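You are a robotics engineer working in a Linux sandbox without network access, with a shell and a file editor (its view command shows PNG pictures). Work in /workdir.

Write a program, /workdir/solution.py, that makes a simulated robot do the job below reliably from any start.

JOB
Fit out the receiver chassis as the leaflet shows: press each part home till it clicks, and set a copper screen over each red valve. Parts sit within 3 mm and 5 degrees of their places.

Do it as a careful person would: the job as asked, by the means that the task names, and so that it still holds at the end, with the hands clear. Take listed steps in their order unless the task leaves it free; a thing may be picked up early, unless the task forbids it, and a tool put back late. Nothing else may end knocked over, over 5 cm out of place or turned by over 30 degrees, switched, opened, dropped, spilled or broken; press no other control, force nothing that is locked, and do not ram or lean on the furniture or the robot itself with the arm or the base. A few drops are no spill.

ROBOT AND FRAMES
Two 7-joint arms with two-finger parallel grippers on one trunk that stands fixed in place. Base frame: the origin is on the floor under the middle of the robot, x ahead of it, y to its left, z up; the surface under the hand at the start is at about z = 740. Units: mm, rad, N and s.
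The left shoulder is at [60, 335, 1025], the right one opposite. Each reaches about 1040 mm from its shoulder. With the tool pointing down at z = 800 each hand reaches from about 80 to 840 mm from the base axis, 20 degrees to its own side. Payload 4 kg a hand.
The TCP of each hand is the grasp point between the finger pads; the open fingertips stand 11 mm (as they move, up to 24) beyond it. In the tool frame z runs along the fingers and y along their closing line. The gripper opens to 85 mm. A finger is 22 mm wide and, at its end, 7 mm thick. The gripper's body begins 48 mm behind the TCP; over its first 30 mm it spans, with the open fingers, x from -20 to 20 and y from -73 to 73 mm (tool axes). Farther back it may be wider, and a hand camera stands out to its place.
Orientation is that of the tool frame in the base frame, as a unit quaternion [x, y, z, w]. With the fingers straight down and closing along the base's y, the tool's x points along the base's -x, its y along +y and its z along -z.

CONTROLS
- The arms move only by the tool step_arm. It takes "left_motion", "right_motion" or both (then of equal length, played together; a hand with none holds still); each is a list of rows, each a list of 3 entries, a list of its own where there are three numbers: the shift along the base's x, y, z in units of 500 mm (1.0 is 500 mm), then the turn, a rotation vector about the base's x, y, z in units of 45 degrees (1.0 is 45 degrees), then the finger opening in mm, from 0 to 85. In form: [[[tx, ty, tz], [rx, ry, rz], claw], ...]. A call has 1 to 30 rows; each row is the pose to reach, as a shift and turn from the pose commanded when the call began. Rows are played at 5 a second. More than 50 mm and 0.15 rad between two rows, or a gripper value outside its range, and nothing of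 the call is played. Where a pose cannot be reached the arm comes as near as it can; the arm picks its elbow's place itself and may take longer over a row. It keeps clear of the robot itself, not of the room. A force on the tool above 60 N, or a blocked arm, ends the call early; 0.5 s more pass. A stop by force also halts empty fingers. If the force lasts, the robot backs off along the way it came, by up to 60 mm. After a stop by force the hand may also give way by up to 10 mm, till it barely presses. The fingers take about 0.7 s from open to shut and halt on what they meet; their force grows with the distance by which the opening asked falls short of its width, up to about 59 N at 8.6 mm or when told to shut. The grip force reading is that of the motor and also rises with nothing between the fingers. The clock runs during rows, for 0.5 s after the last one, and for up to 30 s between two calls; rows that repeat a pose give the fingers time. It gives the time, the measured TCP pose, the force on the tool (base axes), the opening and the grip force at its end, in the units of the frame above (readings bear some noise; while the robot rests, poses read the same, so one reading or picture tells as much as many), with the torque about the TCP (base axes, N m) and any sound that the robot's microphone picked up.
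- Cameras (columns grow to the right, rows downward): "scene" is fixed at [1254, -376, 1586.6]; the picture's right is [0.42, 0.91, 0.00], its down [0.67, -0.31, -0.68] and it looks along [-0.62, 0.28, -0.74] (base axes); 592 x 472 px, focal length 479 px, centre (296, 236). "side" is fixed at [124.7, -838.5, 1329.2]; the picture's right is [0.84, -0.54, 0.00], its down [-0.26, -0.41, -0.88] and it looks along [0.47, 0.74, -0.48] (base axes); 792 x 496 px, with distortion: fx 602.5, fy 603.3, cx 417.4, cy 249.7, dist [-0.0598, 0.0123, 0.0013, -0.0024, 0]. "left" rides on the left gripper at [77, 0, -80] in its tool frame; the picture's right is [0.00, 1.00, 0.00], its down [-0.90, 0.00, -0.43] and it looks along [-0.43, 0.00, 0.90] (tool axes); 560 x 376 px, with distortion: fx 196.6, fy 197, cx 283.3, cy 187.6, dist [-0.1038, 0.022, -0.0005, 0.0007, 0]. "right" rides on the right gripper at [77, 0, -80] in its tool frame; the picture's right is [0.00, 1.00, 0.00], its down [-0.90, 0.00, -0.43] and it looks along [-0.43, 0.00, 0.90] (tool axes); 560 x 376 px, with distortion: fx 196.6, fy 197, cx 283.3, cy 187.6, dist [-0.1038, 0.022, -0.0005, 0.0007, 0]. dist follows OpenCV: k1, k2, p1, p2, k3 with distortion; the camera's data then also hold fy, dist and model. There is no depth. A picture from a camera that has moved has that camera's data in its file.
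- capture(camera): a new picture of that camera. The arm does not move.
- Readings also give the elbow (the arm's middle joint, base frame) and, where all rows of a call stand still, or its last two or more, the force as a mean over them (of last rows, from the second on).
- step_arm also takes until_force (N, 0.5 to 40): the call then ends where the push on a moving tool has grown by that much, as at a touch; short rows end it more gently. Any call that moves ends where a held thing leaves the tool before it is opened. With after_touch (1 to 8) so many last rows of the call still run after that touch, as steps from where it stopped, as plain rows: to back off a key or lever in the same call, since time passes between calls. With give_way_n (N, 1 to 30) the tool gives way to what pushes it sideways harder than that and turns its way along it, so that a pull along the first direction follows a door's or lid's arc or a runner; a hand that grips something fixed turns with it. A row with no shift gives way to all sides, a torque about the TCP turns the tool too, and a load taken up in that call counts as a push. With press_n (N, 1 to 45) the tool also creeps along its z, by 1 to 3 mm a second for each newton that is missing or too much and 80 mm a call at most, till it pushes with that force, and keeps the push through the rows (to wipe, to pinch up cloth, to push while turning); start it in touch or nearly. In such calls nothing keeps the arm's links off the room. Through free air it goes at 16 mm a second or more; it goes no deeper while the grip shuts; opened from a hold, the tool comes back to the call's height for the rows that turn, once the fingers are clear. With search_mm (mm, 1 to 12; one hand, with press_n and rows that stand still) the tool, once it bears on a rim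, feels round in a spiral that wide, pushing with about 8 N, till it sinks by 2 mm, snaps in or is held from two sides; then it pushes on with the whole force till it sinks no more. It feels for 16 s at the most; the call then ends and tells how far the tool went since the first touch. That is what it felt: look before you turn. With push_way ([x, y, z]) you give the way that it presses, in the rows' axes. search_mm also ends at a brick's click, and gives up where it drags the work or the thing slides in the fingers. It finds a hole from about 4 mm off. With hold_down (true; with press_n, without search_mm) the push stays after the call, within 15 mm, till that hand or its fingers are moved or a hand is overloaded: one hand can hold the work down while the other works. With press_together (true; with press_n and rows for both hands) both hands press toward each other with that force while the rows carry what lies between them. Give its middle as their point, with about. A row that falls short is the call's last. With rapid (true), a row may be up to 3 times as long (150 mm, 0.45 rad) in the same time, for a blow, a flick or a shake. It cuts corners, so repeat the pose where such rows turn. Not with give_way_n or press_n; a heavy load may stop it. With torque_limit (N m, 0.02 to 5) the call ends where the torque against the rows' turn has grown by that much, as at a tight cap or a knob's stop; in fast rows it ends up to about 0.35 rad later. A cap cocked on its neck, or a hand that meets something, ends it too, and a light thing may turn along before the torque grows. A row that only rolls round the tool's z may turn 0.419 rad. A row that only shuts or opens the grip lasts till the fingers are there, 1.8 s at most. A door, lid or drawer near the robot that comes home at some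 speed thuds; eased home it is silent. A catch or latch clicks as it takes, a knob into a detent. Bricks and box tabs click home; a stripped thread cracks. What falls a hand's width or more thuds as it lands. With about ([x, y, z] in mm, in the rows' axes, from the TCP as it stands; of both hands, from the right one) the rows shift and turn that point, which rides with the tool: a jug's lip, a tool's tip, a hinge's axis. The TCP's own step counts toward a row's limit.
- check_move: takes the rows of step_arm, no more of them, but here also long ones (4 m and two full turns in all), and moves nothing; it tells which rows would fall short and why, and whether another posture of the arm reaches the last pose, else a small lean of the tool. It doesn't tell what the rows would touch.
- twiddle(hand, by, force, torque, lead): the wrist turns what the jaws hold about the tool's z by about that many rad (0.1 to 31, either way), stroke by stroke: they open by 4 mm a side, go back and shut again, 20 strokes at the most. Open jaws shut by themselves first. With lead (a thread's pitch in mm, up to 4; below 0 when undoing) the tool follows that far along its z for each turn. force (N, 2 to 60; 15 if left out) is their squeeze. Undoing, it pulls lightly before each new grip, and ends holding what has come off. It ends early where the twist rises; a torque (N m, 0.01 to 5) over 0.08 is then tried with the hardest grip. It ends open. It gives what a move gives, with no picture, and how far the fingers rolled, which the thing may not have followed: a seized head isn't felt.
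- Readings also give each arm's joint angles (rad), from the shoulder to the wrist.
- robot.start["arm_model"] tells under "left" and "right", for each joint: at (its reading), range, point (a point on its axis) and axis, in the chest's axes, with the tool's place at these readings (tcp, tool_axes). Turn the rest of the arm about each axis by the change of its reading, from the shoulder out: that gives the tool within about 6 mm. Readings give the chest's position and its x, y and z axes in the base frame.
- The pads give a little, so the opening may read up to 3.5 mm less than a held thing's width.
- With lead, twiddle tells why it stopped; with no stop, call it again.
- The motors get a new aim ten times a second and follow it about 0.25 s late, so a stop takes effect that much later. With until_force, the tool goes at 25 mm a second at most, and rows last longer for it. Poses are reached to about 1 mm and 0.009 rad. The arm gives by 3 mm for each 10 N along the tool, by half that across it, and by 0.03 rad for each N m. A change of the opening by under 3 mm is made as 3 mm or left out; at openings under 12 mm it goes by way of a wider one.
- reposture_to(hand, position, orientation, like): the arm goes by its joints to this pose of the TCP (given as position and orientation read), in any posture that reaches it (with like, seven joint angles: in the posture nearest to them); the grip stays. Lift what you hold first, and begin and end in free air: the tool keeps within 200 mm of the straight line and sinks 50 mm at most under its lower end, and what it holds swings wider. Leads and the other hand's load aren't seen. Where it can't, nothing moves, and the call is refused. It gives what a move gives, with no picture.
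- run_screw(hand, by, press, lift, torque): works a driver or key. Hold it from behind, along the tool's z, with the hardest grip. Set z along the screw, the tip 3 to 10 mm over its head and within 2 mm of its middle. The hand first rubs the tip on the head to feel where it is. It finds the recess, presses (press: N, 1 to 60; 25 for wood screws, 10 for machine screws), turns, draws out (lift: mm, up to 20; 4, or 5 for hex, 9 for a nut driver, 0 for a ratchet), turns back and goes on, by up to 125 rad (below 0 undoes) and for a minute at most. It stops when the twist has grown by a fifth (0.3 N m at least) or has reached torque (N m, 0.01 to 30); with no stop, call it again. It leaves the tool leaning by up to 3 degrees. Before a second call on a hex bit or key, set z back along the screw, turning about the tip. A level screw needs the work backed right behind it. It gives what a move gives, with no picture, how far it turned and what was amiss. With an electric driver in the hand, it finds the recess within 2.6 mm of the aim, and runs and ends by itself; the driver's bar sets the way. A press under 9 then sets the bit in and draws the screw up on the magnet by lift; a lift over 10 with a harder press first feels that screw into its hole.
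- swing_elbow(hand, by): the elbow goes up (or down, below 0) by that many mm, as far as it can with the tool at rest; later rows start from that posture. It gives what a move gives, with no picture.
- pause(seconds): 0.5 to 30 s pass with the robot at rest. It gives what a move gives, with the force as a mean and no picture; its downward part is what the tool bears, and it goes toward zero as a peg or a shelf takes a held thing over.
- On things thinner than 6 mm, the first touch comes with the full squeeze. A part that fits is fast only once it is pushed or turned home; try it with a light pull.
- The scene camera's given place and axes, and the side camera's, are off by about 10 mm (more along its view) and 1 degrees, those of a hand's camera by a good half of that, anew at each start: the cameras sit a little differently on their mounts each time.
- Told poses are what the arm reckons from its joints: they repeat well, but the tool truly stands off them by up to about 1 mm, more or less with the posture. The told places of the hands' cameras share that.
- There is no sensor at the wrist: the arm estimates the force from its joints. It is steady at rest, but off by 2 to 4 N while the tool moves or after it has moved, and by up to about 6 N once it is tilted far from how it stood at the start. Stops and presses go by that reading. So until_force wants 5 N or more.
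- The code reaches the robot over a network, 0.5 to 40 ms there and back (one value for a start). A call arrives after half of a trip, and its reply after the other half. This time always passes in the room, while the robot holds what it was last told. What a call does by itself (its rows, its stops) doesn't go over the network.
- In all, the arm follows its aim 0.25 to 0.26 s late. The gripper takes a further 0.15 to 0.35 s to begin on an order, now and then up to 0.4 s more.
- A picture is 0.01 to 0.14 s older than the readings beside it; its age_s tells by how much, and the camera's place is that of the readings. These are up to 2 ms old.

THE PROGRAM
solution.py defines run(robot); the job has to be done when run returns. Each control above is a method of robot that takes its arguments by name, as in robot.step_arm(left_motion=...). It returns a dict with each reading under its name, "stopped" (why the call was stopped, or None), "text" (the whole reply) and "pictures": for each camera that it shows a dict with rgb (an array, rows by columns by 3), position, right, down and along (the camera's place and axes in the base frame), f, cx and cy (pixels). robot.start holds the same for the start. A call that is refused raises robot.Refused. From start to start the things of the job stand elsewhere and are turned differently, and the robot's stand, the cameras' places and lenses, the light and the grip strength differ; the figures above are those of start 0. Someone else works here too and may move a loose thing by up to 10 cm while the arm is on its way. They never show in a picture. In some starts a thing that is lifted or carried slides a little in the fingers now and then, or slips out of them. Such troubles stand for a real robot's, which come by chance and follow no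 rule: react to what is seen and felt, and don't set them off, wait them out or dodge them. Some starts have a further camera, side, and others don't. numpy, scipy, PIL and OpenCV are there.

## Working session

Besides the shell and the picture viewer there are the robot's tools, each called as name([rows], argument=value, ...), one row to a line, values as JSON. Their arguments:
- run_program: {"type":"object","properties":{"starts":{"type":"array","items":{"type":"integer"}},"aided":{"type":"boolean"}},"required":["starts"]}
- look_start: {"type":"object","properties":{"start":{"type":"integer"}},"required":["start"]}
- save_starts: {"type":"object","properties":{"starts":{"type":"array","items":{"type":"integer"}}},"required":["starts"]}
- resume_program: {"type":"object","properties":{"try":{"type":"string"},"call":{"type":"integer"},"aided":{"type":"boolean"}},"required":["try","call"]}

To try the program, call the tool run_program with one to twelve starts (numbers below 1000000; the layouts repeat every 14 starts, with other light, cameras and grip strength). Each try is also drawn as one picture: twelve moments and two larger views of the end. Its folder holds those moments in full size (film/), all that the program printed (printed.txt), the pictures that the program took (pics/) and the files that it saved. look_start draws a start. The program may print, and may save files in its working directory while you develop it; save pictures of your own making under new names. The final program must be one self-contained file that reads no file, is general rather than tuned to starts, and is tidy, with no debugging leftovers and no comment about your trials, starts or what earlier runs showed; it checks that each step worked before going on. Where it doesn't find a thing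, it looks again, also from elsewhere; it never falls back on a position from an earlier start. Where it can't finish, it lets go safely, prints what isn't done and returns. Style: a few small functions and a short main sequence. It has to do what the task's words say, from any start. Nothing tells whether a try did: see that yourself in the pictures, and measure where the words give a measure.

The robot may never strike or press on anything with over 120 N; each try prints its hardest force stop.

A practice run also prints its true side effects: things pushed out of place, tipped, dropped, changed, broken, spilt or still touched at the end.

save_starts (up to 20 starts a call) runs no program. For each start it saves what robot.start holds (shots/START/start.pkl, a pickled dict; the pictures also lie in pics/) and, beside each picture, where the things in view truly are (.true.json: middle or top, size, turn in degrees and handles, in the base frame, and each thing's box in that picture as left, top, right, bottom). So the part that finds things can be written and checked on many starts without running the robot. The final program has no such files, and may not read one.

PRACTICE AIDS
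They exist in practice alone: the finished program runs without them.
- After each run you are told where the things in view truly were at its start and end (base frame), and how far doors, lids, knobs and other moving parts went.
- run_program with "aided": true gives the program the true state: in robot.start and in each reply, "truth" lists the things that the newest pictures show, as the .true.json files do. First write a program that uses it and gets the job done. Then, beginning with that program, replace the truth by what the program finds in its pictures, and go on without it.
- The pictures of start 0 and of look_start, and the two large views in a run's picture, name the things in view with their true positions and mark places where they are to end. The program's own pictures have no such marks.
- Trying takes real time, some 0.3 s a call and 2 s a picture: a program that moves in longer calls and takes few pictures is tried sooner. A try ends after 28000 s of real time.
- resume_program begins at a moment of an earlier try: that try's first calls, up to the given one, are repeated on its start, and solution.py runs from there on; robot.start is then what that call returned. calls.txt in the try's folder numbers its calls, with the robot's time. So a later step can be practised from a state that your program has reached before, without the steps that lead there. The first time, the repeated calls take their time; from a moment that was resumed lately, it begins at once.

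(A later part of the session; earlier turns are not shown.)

```bash
cd /workdir; cat src/k_act.py src/x_dev.py solution.py; cat lg.py ed.py build.py
```

```text
from j_look import *
from contextlib import suppress
from x_dev import only, spoil

# ------------------------------------------------------------------ handling


def hover(arm, scene, part, tool, lift, balls):
    """Brings the hand above a tool pose."""
    joints, cost = postures(arm.hand, tool[None], lift)
    choices = easiest([raised(tool, lift)], joints, cost + 0.4 * np.abs(joints - arm.joints).max(-1))
    if not travel(arm, choices, balls, scene.obstacles(part, arm.hand)):
        raise Mishap('the hand did not get there')


def rise(arm, height):
    """Straight up, slowly at first; it goes on where a part slips out."""
    top = raised(arm.aim, height)
    if not (arm.move(raised(arm.aim, 14), step=4) and arm.move(top, step=15)) and 'left the tool' in arm.stopped:
        arm.move(top, step=10, until_force=10)


def bear(arm, tool, push, tare):
    """Bears down, giving way to side loads, till this force is reached or the part clicks or yields too far."""
    inward, deepest = level(heading(shoulder(arm.hand) - tool[:3, 3])), 8.
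    for _ in range(16):
        force, miss = arm.force - tare, tool[:3, 3] - arm.pose[:3, 3]
        if force[2] > 20:
            deepest = min(deepest, max(miss[2], -1) + 2.5)
        if arm.clicked or force[2] > push - 1 or miss[2] > deepest:
            break
        aside = (0.5 * (force - np.clip(force, -1.5, 1.5)) + 0.4 * miss) * [1, 1, 0]
        arm.move(pose(aside + min(5, 1 + 0.55 * (push - force[2])) * (0.25 * inward - UP)) @ arm.aim, step=3)
        note('    bear', push, 'CLICK' if arm.clicked else '', arm.pose[:3, 3] - tool[:3, 3], arm.force - tare, arm.aim[:3, 3] - tool[:3, 3], np.degrees(Rotation.from_matrix(arm.pose[:3, :3] @ tool[:3, :3].T).as_rotvec()))  # dev
    return arm.pose[2, 3] - tool[2, 3]


def ease(arm, tool):
    """Takes the load off the hand where it is."""
    arm.move(pose(arm.pose[:3, 3], tool[:3, :3]), step=6)
    note('    bear', 0, 'CLICK' if arm.clicked else '', arm.pose[:3, 3] - tool[:3, 3], arm.force, arm.aim[:3, 3] - tool[:3, 3], np.degrees(Rotation.from_matrix(arm.pose[:3, :3] @ tool[:3, :3].T).as_rotvec()))  # dev


def touch_down(arm, tool, clear):
    """Down toward a tool pose, slowly over the last stretch, till the hand meets something; gives the idle force reading."""
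    tare = arm.force
    if arm.move(raised(tool, clear), step=10, until_force=8):
        tare = arm.force
        arm.move(raised(tool, -4), step=2.5, until_force=6)
    note('  down', 'CLICK' if arm.clicked else '', arm.pose[:3, 3] - tool[:3, 3], arm.force - tare, tare, arm.width)  # dev
    return tare


def holding(arm, move):
    return arm.loaded and move.width - 3 < arm.width < move.width + 2.5


def grip(arm, scene, move):
    """Goes to the part, looks at it closely, takes it and lifts it."""
    part, opening = move.part, move.width + 2 * FINGER_GAP
    lift = hover_height(part.kind, move.start, scene.obstacles(part))
    arm.move(claw=opening)
    hover(arm, scene, None, move.start @ move.grasp, lift, gripper_balls(opening))
    views = [see(arm)]
    if not arm.move(backed(move.start @ move.grasp), step=10, until_force=12):
        raise Mishap('something is in the way')
    part.pose = look_closely(scene, part, move.start, views + [see(arm)])
    tool = part.pose @ move.grasp
    planned, now = clearance(np.array([move.start @ move.grasp, tool]), gripper_balls(opening), scene.obstacles(part))
    if now < min(planned - 2.5, 0):
        raise Mishap('no room for the fingers')
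    arm.move(backed(tool))
    if not arm.move(tool, step=4, until_force=7) and norm(arm.pose[:3, 3] - tool[:3, 3]) > 2.5:
        note('  blocked', arm.pose[:3, 3] - tool[:3, 3], arm.force)  # dev
        arm.move(backed(tool), step=10)
        raise Mishap('the fingers met something')
    arm.move(claw=max(move.width - 13, 0), rest=4)
    note('  width', arm.width, arm.pose[:3, 3] - tool[:3, 3], arm.force)  # dev
    if not holding(arm, move):
        arm.move(claw=max(opening, arm.width + 4), rest=4)
        raise Mishap('the fingers did not close on the part')
    arm.carrying = True
    rise(arm, lift)


def carry(arm, scene, move, goal):
    """Takes the held part to above the goal, turned as suits the arm best; gives the goal so turned."""
    part, kind = move.part, move.part.kind
    prisms = scene.obstacles(part, arm.hand)
    lift, frames = hover_height(kind, goal, prisms), rolls(kind, goal)
    cost = way_costs(arm.hand, kind, goal, move.grasp[None], move.width, prisms)[0]
    cost += 0.3 * np.abs(postures(arm.hand, frames @ move.grasp, lift)[0] - arm.joints).max(-1).min(-1)
    if not holding(arm, move) or cost.min() == np.inf:
        raise Mishap('the part slipped' if not holding(arm, move) else 'the way to its goal is barred')
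    load = np.c_[apply(inv(move.grasp), np.linspace(0.1, 0.9, 5)[:, None] * kind.length * UP), np.full(5, kind.radius)]
    hover(arm, scene, part, frames[cost.argmin()] @ move.grasp, lift, np.r_[gripper_balls(move.width), load])
    if not holding(arm, move):
        raise Mishap('the part slipped')
    return frames[cost.argmin()]


def release(arm, scene, part):
    arm.carrying = False
    arm.move(claw=min(max(arm.width + 2 * FINGER_GAP, arm.claw), 85) if arm.loaded else None, rest=4)
    rise(arm, hover_height(part.kind, part.pose, scene.obstacles(part)))


def lay_down(arm, scene, move, goal):
    """Carries the held part to a resting pose, lowers it until it rests there, and lets go."""
    goal = carry(arm, scene, move, goal)
    tool = goal @ move.grasp
    touch_down(arm, tool, 15)
    ease(arm, tool)
    move.part.pose = goal
    release(arm, scene, move.part)


def feel_for_socket(arm, tool):
    """Feels round on the rim; gives the tool pose over the socket, or None with the hand back on the rim."""
    ease(arm, tool)
    found = not arm.move(rest=4, press_n=12, search_mm=5, push_way=[0, 0, -1]) and 'it sank' in arm.stopped
    note('  search', 'CLICK' if arm.clicked else '', arm.pose[:3, 3] - tool[:3, 3], arm.force, arm.stopped[:160] if arm.stopped else None)  # dev
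    if found or arm.clicked:
        return pose(np.r_[arm.pose[:2, 3], tool[2, 3]], tool[:3, :3])
    height = arm.pose[2, 3] - tool[2, 3]
    arm.move(raised(tool, height + 2), step=3)
    return None


def insert(arm, tool, place):
    """Lowers the held part into or over its socket and presses it home; False if it does not go in."""
    entry, screen, arm.clicked = place.rim - place.seat, place.kind is SCREEN, False
    tare = touch_down(arm, tool, (RED.length if screen else entry) + 10)
    touched = arm.pose[2, 3] - tool[2, 3]
    if not arm.loaded or touched > entry + 20:
        return False
    height = bear(arm, tool, 12, tare)
    inside = height < max(entry - 3, touched - 2.5)
    for attempt in range(2):
        if not (inside or arm.clicked):
            found = feel_for_socket(arm, tool)
            tool, inside = tool if found is None else found, found is not None
        if not arm.loaded:
            return False
        height = bear(arm, tool, 8 if screen else 42, tare)
        if arm.clicked or height < 3 or attempt:
            break
        inside = False
    ease(arm, tool)
    return arm.clicked or inside or height < 3


def reach_over(arm, scene, part, grasps, opening, cost):
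    """Brings the hand above a part in its socket, in the grasp and roll that suit best; gives that tool pose."""
    tools = rolls(part.kind, part.pose) @ grasps[:, None]
    cost = cost(tools) + angle_between(tools[..., :3, 1], arm.pose[:3, 1]) / 3
    cost += way_costs(arm.hand, part.kind, part.pose, grasps, opening - 2 * FINGER_GAP, scene.obstacles(part, arm.hand))
    if cost.min() == np.inf:
        raise Mishap('no room for the fingers at the socket')
    tool = tools[np.unravel_index(cost.argmin(), cost.shape)]
    arm.move(claw=opening, rest=3)
    hover(arm, scene, None, tool, hover_height(part.kind, part.pose, scene.obstacles(part)), gripper_balls(opening))
    return tool


def slant(tools):
    return angle_between(tools[..., :3, 2], -UP)


def press_top(arm, scene, part):
    """Presses on a part that stands in its socket, with the closed fingertips."""
    slants = np.radians([0, 15, -15, 30, -30])
    grasps = pose(part.kind.length * UP, turn_y(np.pi - slants)) @ pose(np.outer(np.sign(slants), [-9, 0, 0]) - fingertip(0) * UP)
    tool = reach_over(arm, scene, part, grasps, 0., lambda tools: 5 * slant(tools))
    bear(arm, tool, 49, touch_down(arm, tool, 14))
    ease(arm, tool)
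    rise(arm, hover_height(part.kind, part.pose, scene.obstacles(part)))


def straighten(arm, scene, part, lean):
    """Stands a leaning valve upright by closing the fingers on it along its lean."""
    grasps, weakness, width = side_grasps(part.kind)
    tool = reach_over(arm, scene, part, grasps, min(width + 2 * (FINGER_GAP + norm(lean) * part.kind.length), 70),
                      lambda tools: weakness[:, None] + 2 * slant(tools) + 12 * (1 - np.abs(tools[..., :3, 1] @ unit(lean))))
    if arm.move(tool, step=5, until_force=7):
        arm.move(claw=width - 13, rest=4)
        note('  straighten', arm.width, arm.pose[:3, 3] - tool[:3, 3], arm.force, tool[:3, 1] @ unit(lean), 'CLICK' if arm.clicked else '')  # dev
    release(arm, scene, part)


def inspect(arm, scene, part):
    """Checks that a part stands in its socket and that the chassis has not shifted; straightens a valve that leans."""
    views = [see(arm)]
    if scene.shifted_chassis(views) is not None:
        follow_chassis(arm, scene)
    if norm(seat_lean(scene, part, views)) < 0.05 and part.fit > 0.35:
        return
    for _ in range(3):
        lean = seat_lean(scene, part, views + view_spot(arm, scene, part.middle))
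        if part.fit < 0.25:
            raise Misfit('the part is not seen at its place')
        if norm(lean) < 0.055:
            return
        with suppress(Mishap):
            straighten(arm, scene, part, lean)
        views = [see(arm)]


def install(arm, scene, move, place):
    """Carries the held part to its place, seats it there and checks it."""
    part = move.part
    goal = carry(arm, scene, move, move.goal)
    above = arm.aim
    if not insert(arm, goal @ move.grasp, place):
        rise(arm, above[2, 3] - arm.aim[2, 3])
        raise Misfit('the part did not go in')
    spoil(arm, part, goal)  # dev
    part.pose = goal
    release(arm, scene, part)
    for _ in range(2):
        if not arm.clicked and part.kind is not SCREEN:
            press_top(arm, scene, part)
    if not arm.clicked and part.kind is not SCREEN:
        raise Misfit('the part did not click')
    part.place = place
    inspect(arm, scene, part)


def let_go(arm, scene, move):
    """Frees the hand after a mishap; what it still holds is set down first."""
    part = move.part
    for goal in (resting_poses([arm.hand], scene, part, arm.pose[:3, 3]) + [move.start]) if holding(arm, move) else []:
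        with suppress(Mishap):
            return lay_down(arm, scene, move, goal)
    if arm.carrying:
        arm.carrying, part.pose = False, arm.pose @ inv(move.grasp)
    if arm.loaded:
        arm.move(raised(arm.pose, TABLE - arm.pose[2, 3]), step=5, until_force=6)
        arm.move(claw=min(arm.width + 2 * FINGER_GAP, 85), rest=4)
    rise(arm, max(TABLE + 130 - arm.pose[2, 3], 15))


def perform(arms, scene, move, place):
    """Carries out one move, which ends in the place if one is given; then finds the part again unless it is seated."""
    arm, part = use(arms, scene, move.hand), move.part
    try:
        grip(arm, scene, move)
        if place:
            return install(arm, scene, move, place)
        lay_down(arm, scene, move, move.goal)
        scene.detours += 1
    except Mishap as mishap:
        note('  MISHAP', mishap)  # dev
        print(f'{part.kind.name}: {mishap}')
        scene.setbacks, part.place = scene.setbacks + 1, None
        let_go(arm, scene, move)
        if isinstance(mishap, Misfit):
            follow_chassis(arm, scene)
    part.fit = 0.
    look_near(arms, scene, part.middle)
    scene.parts = [each for each in scene.parts if each is not part or each.fit > 0]


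def advance(arms, scene, place):
    """Makes the next move toward filling a place."""
    hands, goal = working_hands(arms), scene.seat(place)
    if not any(part.kind is place.kind for part in scene.loose()):
        look_everywhere(arms, scene, place.kind)
    parts = scene.occupants(place)[:1] or [part for part in scene.loose() if part.kind is place.kind]
    move = next_move(hands, scene, parts, goal if parts[0].kind is place.kind else None) if parts else None
    if move:
        note(move.part.kind.name, move.hand, 'fit' if move.goal is goal else 'detour', move.part.middle, 'axis', move.start[:3, 2] * 10, 'angle', np.degrees(np.arccos(-move.grasp[2, 2])) * np.sign(move.grasp[2, 0] + 1e-6), move.grasp[:3, 3], move.cost)  # dev
        return perform(arms, scene, move, place if move.goal is goal else None)
    note('NO MOVE', place.kind.name, [part.middle for part in parts])  # dev
    scene.setbacks += 3
    for part in parts:
        look_near(arms, scene, part.middle)


def fill(arms, scene, place):
    """Gets a part of the right kind into a place; a screen only once its valve is in."""
    scene.setbacks = scene.detours = 0
    ready = all(scene.fitted(other) for other in PLACES[:PLACES.index(place)] if other.at == place.at)
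    ready = ready and only(PLACES.index(place))  # dev
    while ready and scene.setbacks < 8 and not scene.fitted(place):
        try:
            advance(arms, scene, place)
        except Mishap as mishap:
            note('  MISHAP outside', mishap)  # dev
            print(f'{place.kind.name}: {mishap}')
            scene.setbacks += 2


def run(robot):
    arms = {hand: Arm(robot, hand) for hand in SIDE}
    try:
        scene = explore(robot, arms)
    except Mishap as mishap:
        return print(f'Nothing was fitted: {mishap}.')
    for place in PLACES + PLACES:
        fill(arms, scene, place)
    for arm in arms.values():
        park(arm, scene.uncharted())
    undone = [place.kind.name for place in PLACES if not scene.fitted(place)]
    print('Not fitted: ' + ', '.join(undone) + '.' if undone else 'All parts are fitted.')
    note('done', undone)  # dev
import time,pickle,numpy as np
np.set_printoptions(suppress=True,precision=1,linewidth=200)
ST={'t':0,'n':0,'truth':None,'on':False}
NAMES={'smoothing capacitor':'capacitor','square filter can':'square can'}
def only(k): return ST.get('only') is None or k in ST['only']
def spoil(arm,part,tool):
    from a_geometry import pose,turn,level,point
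    if ST.get('spoil') and 'valve' in part.kind.name and part.kind.name not in ST['spoil']:
        ST['spoil'].append(part.kind.name); foot=pose(tool[:3,3])
        arm.move(foot@pose(R=turn(0.14*level(np.array(np.random.uniform(0,6.28)))))@np.linalg.inv(foot)@arm.aim,step=2); note('  SPOILED',arm.force)
def note(*a):
    if not ST['on']: return
    with open('log.txt','a') as f: print(f"{ST['t']:.0f}#{ST['n']}",*[f'{x:.2f}' if isinstance(x,(float,np.floating)) else x for x in a],file=f)
def keep(tag,kind,T,views,**k):
    if not ST['on']: return
    with open('fits.pkl','ab') as f: pickle.dump(dict(tag=tag,t=ST['t'],kind=kind and kind.name,T=T,views=[(v.number,v.pose,v.tool,v.opening,v.hand,getattr(v,'wood',None)) for v in views],joints=[v.joints for v in views],**k),f)
def truth_of(kind,T,local=False):
    ts=[t for t in ST['truth'] or [] if NAMES.get(t['name'],t['name'])==kind.name]
    if not ts: return ''
    m=T[:3,:3]@kind.middle+T[:3,3]; t=min(ts,key=lambda t:np.linalg.norm(t['centre']-m)); d=np.array(t['centre'])-m
    return f"| true {d@T[:3,:3] if local else d} tilt {t['tilt']}"
class Rec:
    def __init__(s,robot): s.r=robot; s.start=robot.start; s.Refused=robot.Refused; ST['on']=True; s.k=0; s.last=robot.start
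    def __getattr__(s,n):
        def f(**k):
            ST['n']+=1
            try: r=getattr(s.r,n)(**k)
            except s.Refused as e: note('REFUSED',n,str(e)[:200],s.joints(k),np.array(k.get('like',[0])).round(2).tolist()); raise
            if n=='capture':
                p=r['pictures'][k['camera']]; p['number']=s.k; s.k+=1; ST['truth']=r.get('truth')
                with open('pics.pkl','ab') as f: pickle.dump((p,r.get('truth')),f)
            else:
                before=s.joints(k); ST['t']=r['time_s']; s.last=r
                if r['stopped'] and not ('search_mm' in k or 'until_force' in k and 'left the tool' not in r['stopped'] and 'limit' not in r['stopped'] and 'blocked' not in r['stopped']): note('STOP',n,r['stopped'][:110],before,s.joints(k),np.array(k.get('like',[0])).round(2).tolist())
            if r.get('heard') and r['heard']!='snap': note('HEARD',r['heard'])
            if 'short' in r['text'] : note('SHORT',[l for l in r['text'].split('\n') if 'short' in l][0][:200])
            return r
        return f
    def joints(s,k): return s.last[k.get('hand','left' if 'left_motion' in k else 'right')+'_joint angles']
import os
os.environ['OMP_NUM_THREADS']=os.environ['OPENBLAS_NUM_THREADS']='1'
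import sys; sys.path.insert(0,'/workdir/src')
import k_act, x_dev, traceback, cv2
cv2.setNumThreads(1)
def run(robot):
    k=int(os.getcwd().split('start')[1])
    if k==124: x_dev.ST['spoil']=['']
    try: k_act.run(x_dev.Rec(robot))
    except Exception: x_dev.note(traceback.format_exc()); print('crashed')
import sys,re,glob
# compact log: bear lines folded
for d in sorted(glob.glob('runs/'+sys.argv[1])):
    t0,t1=(map(float,sys.argv[2:4]) if len(sys.argv)>3 else (0,1e9))
    print('==',d); acc=[]
    for l in open(d+'/log.txt'):
        l=l.rstrip(); m=re.match(r'(\d+)#',l)
        if m and not t0<=int(m[1])<=t1: continue
        m=re.match(r'\d+#\d+\s+bear (\d+) (CLICK)? \[(.*?)\] \[(.*?)\]',l)
        if m:
            p=m[3].split(); f=m[4].split(); acc.append((m[1],m[2],p,f)); continue
        if acc:
            ps=[a for a in acc if a[0]!='0']
            if ps: print('     ',' '.join(f"{float(a[3][2]):.0f}N:{a[2][2]}{'!' if a[1] else ''}" for a in ps),'xy',*ps[-1][2][:2],'side',max(round(abs(complex(float(a[3][0]),float(a[3][1])))) for a in ps))
            acc=[]
        l=re.sub(r'\s+',' ',l).replace('[ ','[').replace(' ]',']').replace('; the commanded pose is now the measured one','').replace('stopped in row 5','').replace('. ',' ').replace('.]',']')
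        print(l[:int(sys.argv[4]) if len(sys.argv)>4 else 170])
def sub(path, old, new):
    path='/workdir/src/'+path; s=open(path).read(); assert s.count(old)==1, (path, s.count(old), old[:60]); open(path,'w').write(s.replace(old,new))
def cut(path, start, end, new):
    path='/workdir/src/'+path; s=open(path).read(); i=s.index(start); j=len(s) if end is None else s.index(end,i); open(path,'w').write(s[:i]+new+s[j:])
import glob,re,sys
head='''"""Fits out the receiver chassis in the leaflet's order.

The hand cameras are calibrated on the chassis's sockets and the parts are found by their shape and colour. Each part is
taken, stood upright in its socket and pressed home till it clicks.
"""
import copy
from collections import namedtuple
from contextlib import suppress
from functools import cache

import cv2
import numpy as np
from scipy.ndimage import map_coordinates
from scipy.optimize import least_squares
from scipy.spatial.transform import Rotation

cv2.setNumThreads(1)
'''
out=head
for f in sorted(glob.glob('/workdir/src/[a-w]_*.py')):
    L=[l for l in open(f).read().split('\n') if not re.match(r'(from|import) ',l) and not l.rstrip().endswith('# dev')]
    out+='\n\n'+'\n'.join(L).strip('\n')+'\n'
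out=re.sub(r'\n{4,}','\n\n\n',out)
open(sys.argv[1] if len(sys.argv)>1 else '/workdir/tmp/final.py','w').write(out)
print(len(out.split('\n')),'lines; longest',max(map(len,out.split('\n'))))
```

```bash
cd /workdir; python lg.py '013_start122' 0 3000 150
```

```text
== runs/013_start122
12#4 chassis [641 55 784] 288
90#47 calibrated 11 0.30 [1.8 -3.9 0.1 -1.8 -4.6 7.4 0.5 -0.6 -0.2 -3.2 -0.1 -0.7 0 0 -0.2 -0 0.6 3.2 0.3 0.8 -0.6 -0.2 2 2 1.2 -0.8 -1.2 -1.3 0]
90#47 explored [642.8 51.1 784] 0.08 [1, -1] True missing [] [8 8.3 8.5 7.5 7.9 6.7 7.1 8.9 8.2 6.9 7 8 6.6 9 8.5 8.3 8.1 8.2]
90#47 large knob left fit [784.7 463.5 757.1] axis [2.2 -0.1 9.8] angle 30.00 [-3.8 0 27] 1.69
133#54 close [-0.1 0.3 -1.6] 2.01 q 0.89 0.90 | true [0.5 -1.8 0.5] tilt 15
140#57 width 42.2 [0.3 -0.7 0.2] [-1.2 1 1.9]
153#64 down [0.1 -0.8 3] [0.1 1.1 2] [-2.3 0.5 0.3] 42.2
      9N:2.3 12N:2.1 19N:1.6 26N:0.2! xy -0.6 -0.6 side 1
162#73 chassis [0.4 -0.2 0] 0.52 263 288
162#73 seat 1 tilt [0.2 -0] q 0.80 | true [-0.7 -1 0] tilt 0
162#73 small knob left fit [483.1 204 751.1] axis [0 0 10] angle 0.00 [-2.5 0 29.1] 1.33
181#79 close [-0.7 -0.2 -0.1] 0.00 q 0.86 0.88 | true [0.6 -0.8 -0] tilt 0
188#82 width 28.1 [-0.2 -0.5 0.2] [1.9 -0.9 0.2]
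198#88 down [0.2 -0.1 1.4] [0.8 1.9 0.5] [-0.1 0.8 0.7] 28.1
      7N:1.3 12N:1.2 17N:0.2! xy -0.5 0.1 side 2
207#96 chassis [-0.2 0.1 -0] 0.27 285 299
207#96 seat 1 tilt [-0.5 -0.1] q 0.76 | true [-0.8 -1 0] tilt 0
207#96 small knob left fit [461.7 1 751.1] axis [0 0 10] angle 0.00 [-2.5 0 29.1] 1.33
218#101 close [-0.4 -0.2 -0.1] 0.00 q 0.89 0.86 | true [-0.2 -0.8 0] tilt 0
224#104 width 28.1 [0.2 -0.2 0.3] [-0.8 -0.7 2.8]
233#109 down [0.6 0.1 11.8] [-0.3 2.5 0.9] [-0.6 0.5 0.1] 28.1
      2N:8. 1N:3.2 6N:1.7 11N:1.6 14N:1.6 19N:1.4 26N:0.6! xy -0.3 0.3 side 4
245#121 chassis [-0.4 0.1 0] 0.44 296 332
245#121 seat 1 tilt [-1 0.4] q 0.73 | true [-0.9 -0.8 0] tilt 0
245#121 fuse right detour [659.8 -463.3 749] axis [7.1 7 0] angle 90.00 [-22.1 0 23.5] 4.74
290#130 close [-0.3 0.7 -0] 0.15 q 0.71 0.69
297#133 width 17.5 [-0 -0.7 -0.3] [0.4 -1.8 0.2]
310#139 down [-0.7 -0.5 0.2] [1.7 2 2.2] [-1.3 -2.9 0] 17.5
323#149 near: fuse [534.9 -262 757] [-9.8 2 -0] 0.90
323#149 looked 3 missing []
323#149 fuse left fit [534.9 -262 757] axis [-9.8 2 -0] angle -30.00 [-14.8 0 39.8] 3.52
348#161 close [0.2 0.1 -0] 0.09 q 0.90 0.94
354#164 width 17.5 [-0.3 -0.3 -0.3] [-4.2 1.1 3.3]
366#170 down [0.1 -0 6.9] [-0.1 -0.1 -4.9] [0 0.5 1.5] 17.5
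      1N:7.8 6N:6.2 10N:4.9 12N:4.4 14N:-0.1! xy -0.2 0.6 side 1
376#180 chassis [0.8 -0.1 -0] 1.40 93 102
376#180 seat 1 tilt [0.2 1.4] q 0.44
376#180 lamp right detour [724.3 -228.1 756] axis [7.4 6.7 -0] angle 90.00 [-22.1 0 19] 6.73
420#189 close [-0.7 0.2 -0] 2.19 q 0.85 0.81
426#192 width 15.6 [-0.1 -0.8 0.6] [-0.4 -0.7 0.8]
439#197 down [0.1 -0.4 0.4] [-0.2 -0.9 0.2] [-0.9 -1.5 0.3] 15.6
452#207 near: lamp [684.9 -218.8 756] [-8.7 5 0] 0.76
452#207 near: capacitor [779.8 -383 755] [9.9 1.5 -0] 0.72 | true [-2.8 3 7] tilt 106
452#207 looked 3 missing []
452#207 lamp right fit [684.9 -218.8 756] axis [-8.7 5 0] angle -60.00 [-21.3 0 28.8] 5.23
488#213 close [-0.5 -0.5 -0] 1.05 q 0.82 0.75
494#216 width 15.6 [-0.1 -0.7 -0.3] [0.6 -2.1 1.8]
509#222 down [0.1 -0.4 10.3] [0.6 0.5 -0.5] [0.5 -2.8 -0.2] 15.6
      7N:9.6 12N:9.3 xy -1. -0.4 side 2
515#226 search [-2.7 -0.9 -0.4] [1.6 -2.2 0.1]  (right hand): it sank and bears again, or is held from two sides
      7N:-0.8 14N:-1.1 21N:-1.4 26N:-1.7 34N:-1.9 40N:-4.1 xy -2. 0.4 side 2
527#237 chassis [-2.5 -1.3 -0] 2.97 60 101
527#237 seat 1 tilt [-3.5 -1.8] q 0.59
527#237 capacitor right fit [720.8 -407.6 759.5] axis [1 9.8 1.6] angle -30.00 [-12 0 40.7] 2.51
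542#242 close [-0.4 -0.2 0.1] 1.23 q 0.72 0.80 | true [-0.5 -1.1 -0.7] tilt 81
548#245 width 29.6 [0.2 -0.7 0.3] [0.3 0.8 -1.4]
563#253 down [-0.2 -1.4 7.2] [-1.1 -2.1 0.4] [0.7 -0.9 -0.7] 29.6
      6N:7.5 3N:0.6 9N:0.4 12N:0.4 18N:0.4 23N:0.2 28N:0. 34N:-0.3 38N:-1.5! xy -1.3 -2.4 side 7
577#267 chassis [0.1 -0.9 -0] 1.06 147 203
577#267 seat 1 tilt [-0.3 -0.1] q 0.76 | true [-0.9 -1.2 0.2] tilt 0
577#267 capacitor right detour [779.8 -383 755] axis [9.9 1.5 -0] angle -105.00 [-18.1 0 43.8] 3.40
587#273 close [-2.8 3.6 -0] 7.27 q 0.65 0.71 | true [-0 -0.6 7] tilt 106
593#276 width 29.6 [-0.2 -0.4 0.2] [0.3 -1 0.3]
610#282 down CLICK [0 -0.3 -0.5] [-0.7 -0.8 5.3] [-0.6 -0.2 0.1] 29.6
621#292 near: capacitor [651.5 -458.7 755] [-9.8 2.1 -0] 0.85 | true [-1.5 -1.3 0] tilt 90
621#292 near: square can [627.8 -272.3 781.3] [0 0 10] 0.64 | true [-0.8 -2.7 0.7] tilt 0
621#292 looked 3 missing []
621#292 capacitor right fit [651.5 -458.7 755] axis [-9.8 2.1 -0] angle -45.00 [-14.4 0 41.9] 1.94
636#298 close [-0.6 -0.5 -0] 0.11 q 0.88 0.93 | true [-0.9 -0.8 0] tilt 90
642#301 width 29.6 [-0.4 -0.5 -0.4] [-0.2 -3.2 -1.3]
656#307 down [-0.2 -1.5 6.8] [-1.2 0.3 -0.4] [0.7 -2.3 0.4] 29.3
      6N:7. 2N:0.1 8N:-0. 14N:-0.2 18N:-0.7 24N:-1.5! xy -1.5 -2.3 side 4
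668#318 chassis [-0.2 -1.3 -0] 1.65 116 211
668#318 seat 1 tilt [-0.9 -0.6] q 0.69 | true [-1 -1.2 0.2] tilt 0
668#318 square can right fit [627.8 -272.3 781.3] axis [0 0 10] angle -15.00 [1.4 0 42.9] 0.07
688#324 close [1.8 -2.3 -0] 0.00 q 0.69 0.61 | true [-2.6 -0.4 0.7] tilt 0
694#327 width 31.9 [-0.1 -0.7 0.2] [0.2 -0.8 2]
707#334 down [0 -0.4 1.2] [0.7 0 1.3] [0.3 -2 0.7] 31.9
      7N:1.1 12N:1. 17N:0.9 21N:-0.1! xy -0.3 -0.7 side 2
716#343 chassis [-1.1 -0.6 -0] 1.31 139 303
716#343 seat 1 tilt [0.6 -0.4] q 0.84 | true [-0.8 -1.1 0.8] tilt 0
716#343 square can left fit [626.8 375.8 781.6] axis [-0 -0 10] angle 15.00 [-3.6 0 62.9] 0.37
739#353 close [0.5 0.9 -0.3] 0.01 q 0.77 0.83 | true [-0.2 -1.8 0.7] tilt 0
745#356 width 31.9 [-0.2 -0.2 0] [-1.8 1.4 0.3]
758#362 down [0.1 0.2 1.9] [-0.3 0.7 1.3] [0.3 -0.7 -0.5] 31.9
      7N:1.8 11N:1.7 12N:1.7 18N:1.7 23N:1.5 30N:1.3 33N:0.1! xy -0.7 0.2 side 3
770#374 chassis [0 0.3 -0] 0.43 164 171
770#374 seat 1 tilt [-0.2 0.8] q 0.88 | true [-1 -1.1 0.8] tilt 0
770#374 blue coil right fit [446.1 404 755] axis [-0 -10 -0] angle -60.00 [-18.2 0 38.5] 3.70
792#384 close [-0 0.3 -0] 0.51 q 0.90 0.95 | true [-0.1 -1.3 0] tilt 90
800#387 width 30.0 [0.2 0.2 1.1] [-1.2 -1.1 1.2]
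802#389 no route [557.4 201 882.5]
802#389 no route [557.4 201 882.5]
802#389 no route [557.4 201 882.5]
814#393 down [-0.3 -0.1 8.2] [0.4 0 -0.6] [-1.2 -3.8 0.8] 30.0
      3N:6.9 8N:6.1 5N:-1.3! xy -2.9 -1.1 side 4
822#401 chassis [-20.8 21.2 -0] 33.13 45 22
822#401 seat 1 tilt [-0.1 -0.9] q 0.72 | true [-0.6 -1 0] tilt 0
822#401 green coil left fit [527.6 310 762.9] axis [7.8 -6.2 0] angle -60.00 [-15.7 0 48.5] 3.42
850#417 close [1.4 2.5 0] 0.18 q 0.82 0.80 | true [-0 -1.5 0.1] tilt 90
856#420 width 29.3 [0.2 0.8 0] [-1.3 -1.9 1.6]
876#428 down [-0.3 0.1 1.3] [1.6 -0.5 2.2] [-3.8 1.6 1.2] 29.3
      9N:1.1 12N:1.1 20N:0.9 27N:0.8 34N:-0.4! xy -0.7 1.2 side 3
886#438 chassis [3 6.3 -0] 8.47 19 9
886#438 seat 1 tilt [0.4 -3] q 0.59 | true [-0.6 -1.1 0] tilt 0
886#438 red valve left fit [627.4 301.3 790.2] axis [-0 -0 10] angle 0.00 [2.5 0 59.8] 0.00
897#445 close [-0.6 -0.8 -0.2] 0.01 q 0.78 0.83 | true [0.2 -0.5 -0] tilt 0
903#448 width 30.0 [-0.4 0.2 0.8] [-0.3 0.5 -0.5]
919#455 down [-0.5 -0.2 8] [-0.4 -0.3 0.9] [0.6 0.7 0.4] 30.0
      6N:7.2 12N:5.7 11N:1.! xy -0.7 -0.1 side 3
927#463 chassis [-0.2 -0.2 0] 0.34 114 116
927#463 seat 1 tilt [-1.2 -0.9] q 0.68 | true [-0.7 -1.1 0] tilt 0
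927#463 red valve right fit [426.8 309.5 755.4] axis [4.9 -8.7 0] angle -30.00 [-9.4 0 61.6] 1.24
950#473 close [0.3 0.1 0.1] 0.17 q 0.91 0.91 | true [-1.1 -0.6 -0.5] tilt 90
956#476 width 30.8 [-0.2 0.1 -0.4] [0 -3.8 -0.5]
979#483 down [-0.5 -1.3 8.2] [-0.1 -2.6 0.7] [-0.1 -1 1.5] 30.8
      4N:6.4 8N:4.2 12N:3.7 12N:-0.7! xy -0.8 -1.7 side 4
988#492 chassis [-22.7 -21.6 0] 34.57 44 13
988#492 seat 1 tilt [-0.3 -0.4] q 0.91 | true [-0.9 -1.1 0] tilt 0
988#492 copper screen left fit [650.2 537.6 777.1] axis [-0 0 10] angle 0.00 [-2.5 0 57.6] 0.30
1010#500 close [0.1 0.6 -0.1] 0.01 q 0.70 0.65 | true [-0.3 -2.1 0.1] tilt 0
1016#503 width 42.2 [-0.3 -0 0.7] [1.3 1.3 0.3]
1029#509 down [0.2 0 0.5] [0.1 -2.6 3.4] [-1.6 0.9 0.5] 42.2
      10N:0.6 13N:0.6 xy 0. -0. side 2
1037#516 chassis [-0.2 -0.5 0] 0.64 60 65
1037#516 seat 1 tilt [-0.4 -1.3] q 0.45 | true [-0.7 -2.1 0] tilt 0
1037#516 copper screen right fit [839.8 -197.1 761] axis [-10 -0.8 0] angle -30.00 [-8.8 0 54.5] 1.08
1056#524 close [-0.7 -0.8 -0] 0.14 q 0.89 0.90 | true [-0.1 -0.2 0.1] tilt 90
1062#527 width 42.6 [-0 0.3 -0.5] [1.5 -3.2 -0.1]
1084#535 down [-0 0.8 8.4] [1.3 -2.9 -0.2] [-0.1 0 0] 42.6
      6N:8.4 11N:8.3 13N:8.3 xy -0.7 -0.2 side 2
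1106#540 search [-2.1 -0.7 -1.3] [3.8 -7.6 6.7] None
      7N:-1.8 9N:-1.8 xy -1.2 -1.1 side 5
1115#548 chassis [-0.2 -0.6 -0] 1.27 40 48
1115#548 seat 1 tilt [-0.9 -1.4] q 0.36 | true [-1.9 -1.1 0] tilt 180
1115#548 gold valve right fit [588.5 -169.1 763.5] axis [0.1 -10 0] angle -30.00 [-9.4 0 56.6] 0.91
1136#553 close [-0.3 -0.6 -0] 0.17 q 0.75 0.78 | true [-1.2 0.7 -0.4] tilt 90
1142#556 width 30.0 [-0.6 0.8 0.1] [1 -3.2 0.2]
1158#564 down [-0 -0.1 8.3] [-0.1 -0.2 0.8] [1.3 -2.3 0.6] 30.0
      9N:7.4 8N:5.3 10N:3.9 13N:2.9 14N:-1.2! xy -2.8 -1.2 side 6
1169#574 chassis [-0.4 -0.4 -0] 0.66 57 65
1169#574 seat 1 tilt [0.2 -0.5] q 0.75 | true [-1 -1.1 0] tilt 0
1169#574 clear valve right detour [533.6 -460.5 755.5] axis [-9 4.3 -0] angle -90.00 [-13.8 0 46] 3.33
1197#580 close [0.2 -0.6 0] 0.17 q 0.77 0.75 | true [-0.8 0.1 -0.5] tilt 90
1202#583 width 30.8 [-0.2 0.6 0] [-0.1 -1 1.2]
1212#588 down CLICK [0.3 0 -0.3] [-0.7 1.1 0.6] [0.7 -1.9 0.4] 30.8
1223#598 near: clear valve [594 -486.7 755.5] [-9.1 -4.1 0] 0.73 | true [-1 -0.3 0.5] tilt 90
1223#598 looked 3 missing []
1223#598 clear valve right fit [594 -486.7 755.5] axis [-9.1 -4.1 0] angle 45.00 [-14.3 0 72.8] 1.82
1234#604 close [-1.3 -1.2 -0.1] 0.07 q 0.59 0.44 | true [0.3 0.9 0.6] tilt 90
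1240#607 width 30.4 [0 0.5 0.5] [1.5 -3.2 0.9]
1258#613 down [-0.4 -1.7 7.5] [-1.5 -2.9 1] [1.6 -1.5 0.4] 30.4
      5N:5.9 9N:3.4 11N:3. 10N:-1.7! xy -1.2 -2.1 side 5
1268#622 chassis [21.1 17.2 0] 27.46 27 20
1268#622 seat 1 tilt [0.8 0.9] q 0.54 | true [-0.8 -0.2 0] tilt 1
1268#622 clear valve left fit [544.5 552.5 755.5] axis [8.4 -5.5 -0] angle 45.00 [-14.3 0 62.8] 3.84
1290#634 close [-0.2 -0.1 -0] 0.48 q 0.53 0.61 | true [-0.3 -0.4 -0.4] tilt 90
1297#637 width 30.8 [-0.4 -0.5 1] [-0.1 -0.3 -0.6]
1312#645 down [0.1 0.3 8.9] [-0.7 1.4 -0.2] [-3 0.4 -0.1] 30.8
      5N:7.8 10N:6.2 11N:5.8 14N:4.6 18N:0.7! xy -0.4 1.5 side 3
1322#655 chassis [14.2 -18.4 0] 26.80 6 10
1322#655 seat 1 tilt [0.6 -0.6] q 0.64 | true [-1 -2.2 0] tilt 1
1330#657 done []
```

```bash
cd /workdir; ls runs/013_start122 runs/013_start122/film runs/013_start124 runs/013_start124/pics; cat runs/013_start124/log.txt; ls shots
```

```text
runs/013_start122:
calls.txt
film
film.png
fits.pkl
log.txt
pics
pics.pkl
printed.txt
solution.py

runs/013_start122/film:
00_0s.png
01_37s.png
02_72s.png
03_131s.png
04_193s.png
05_295s.png
06_429s.png
07_600s.png
08_828s.png
09_973s.png
10_1142s.png
11_1330s.png

runs/013_start124:
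calls.txt
film
film.png
log.txt
pics
pics.pkl
printed.txt
solution.py

runs/013_start124/pics:
000_left.json
000_left.png
000_right.json
000_right.png
000_scene.json
000_scene.png
000_side.json
000_side.png
010_left.json
010_left.png
013_left.json
013_left.png
016_left.json
016_left.png
019_left.json
019_left.png
022_left.json
022_left.png
19#8 chassis [514.4 377.2 784. ] 14
27#10 chassis [548.2 438.2 784. ] 23
34#12 chassis [ 609.  -556.9  784. ] 22
42#14 chassis [511.4 -12.1 784. ] 24
48#16 chassis [516.3  37.4 784. ] 13
0
1
10
1001
11
12
13
14
15
16
17
18
19
2
20
21
22
23
24
25
26
27
28
3
4
40
5
50012
54
6
7
777777
8
9
```

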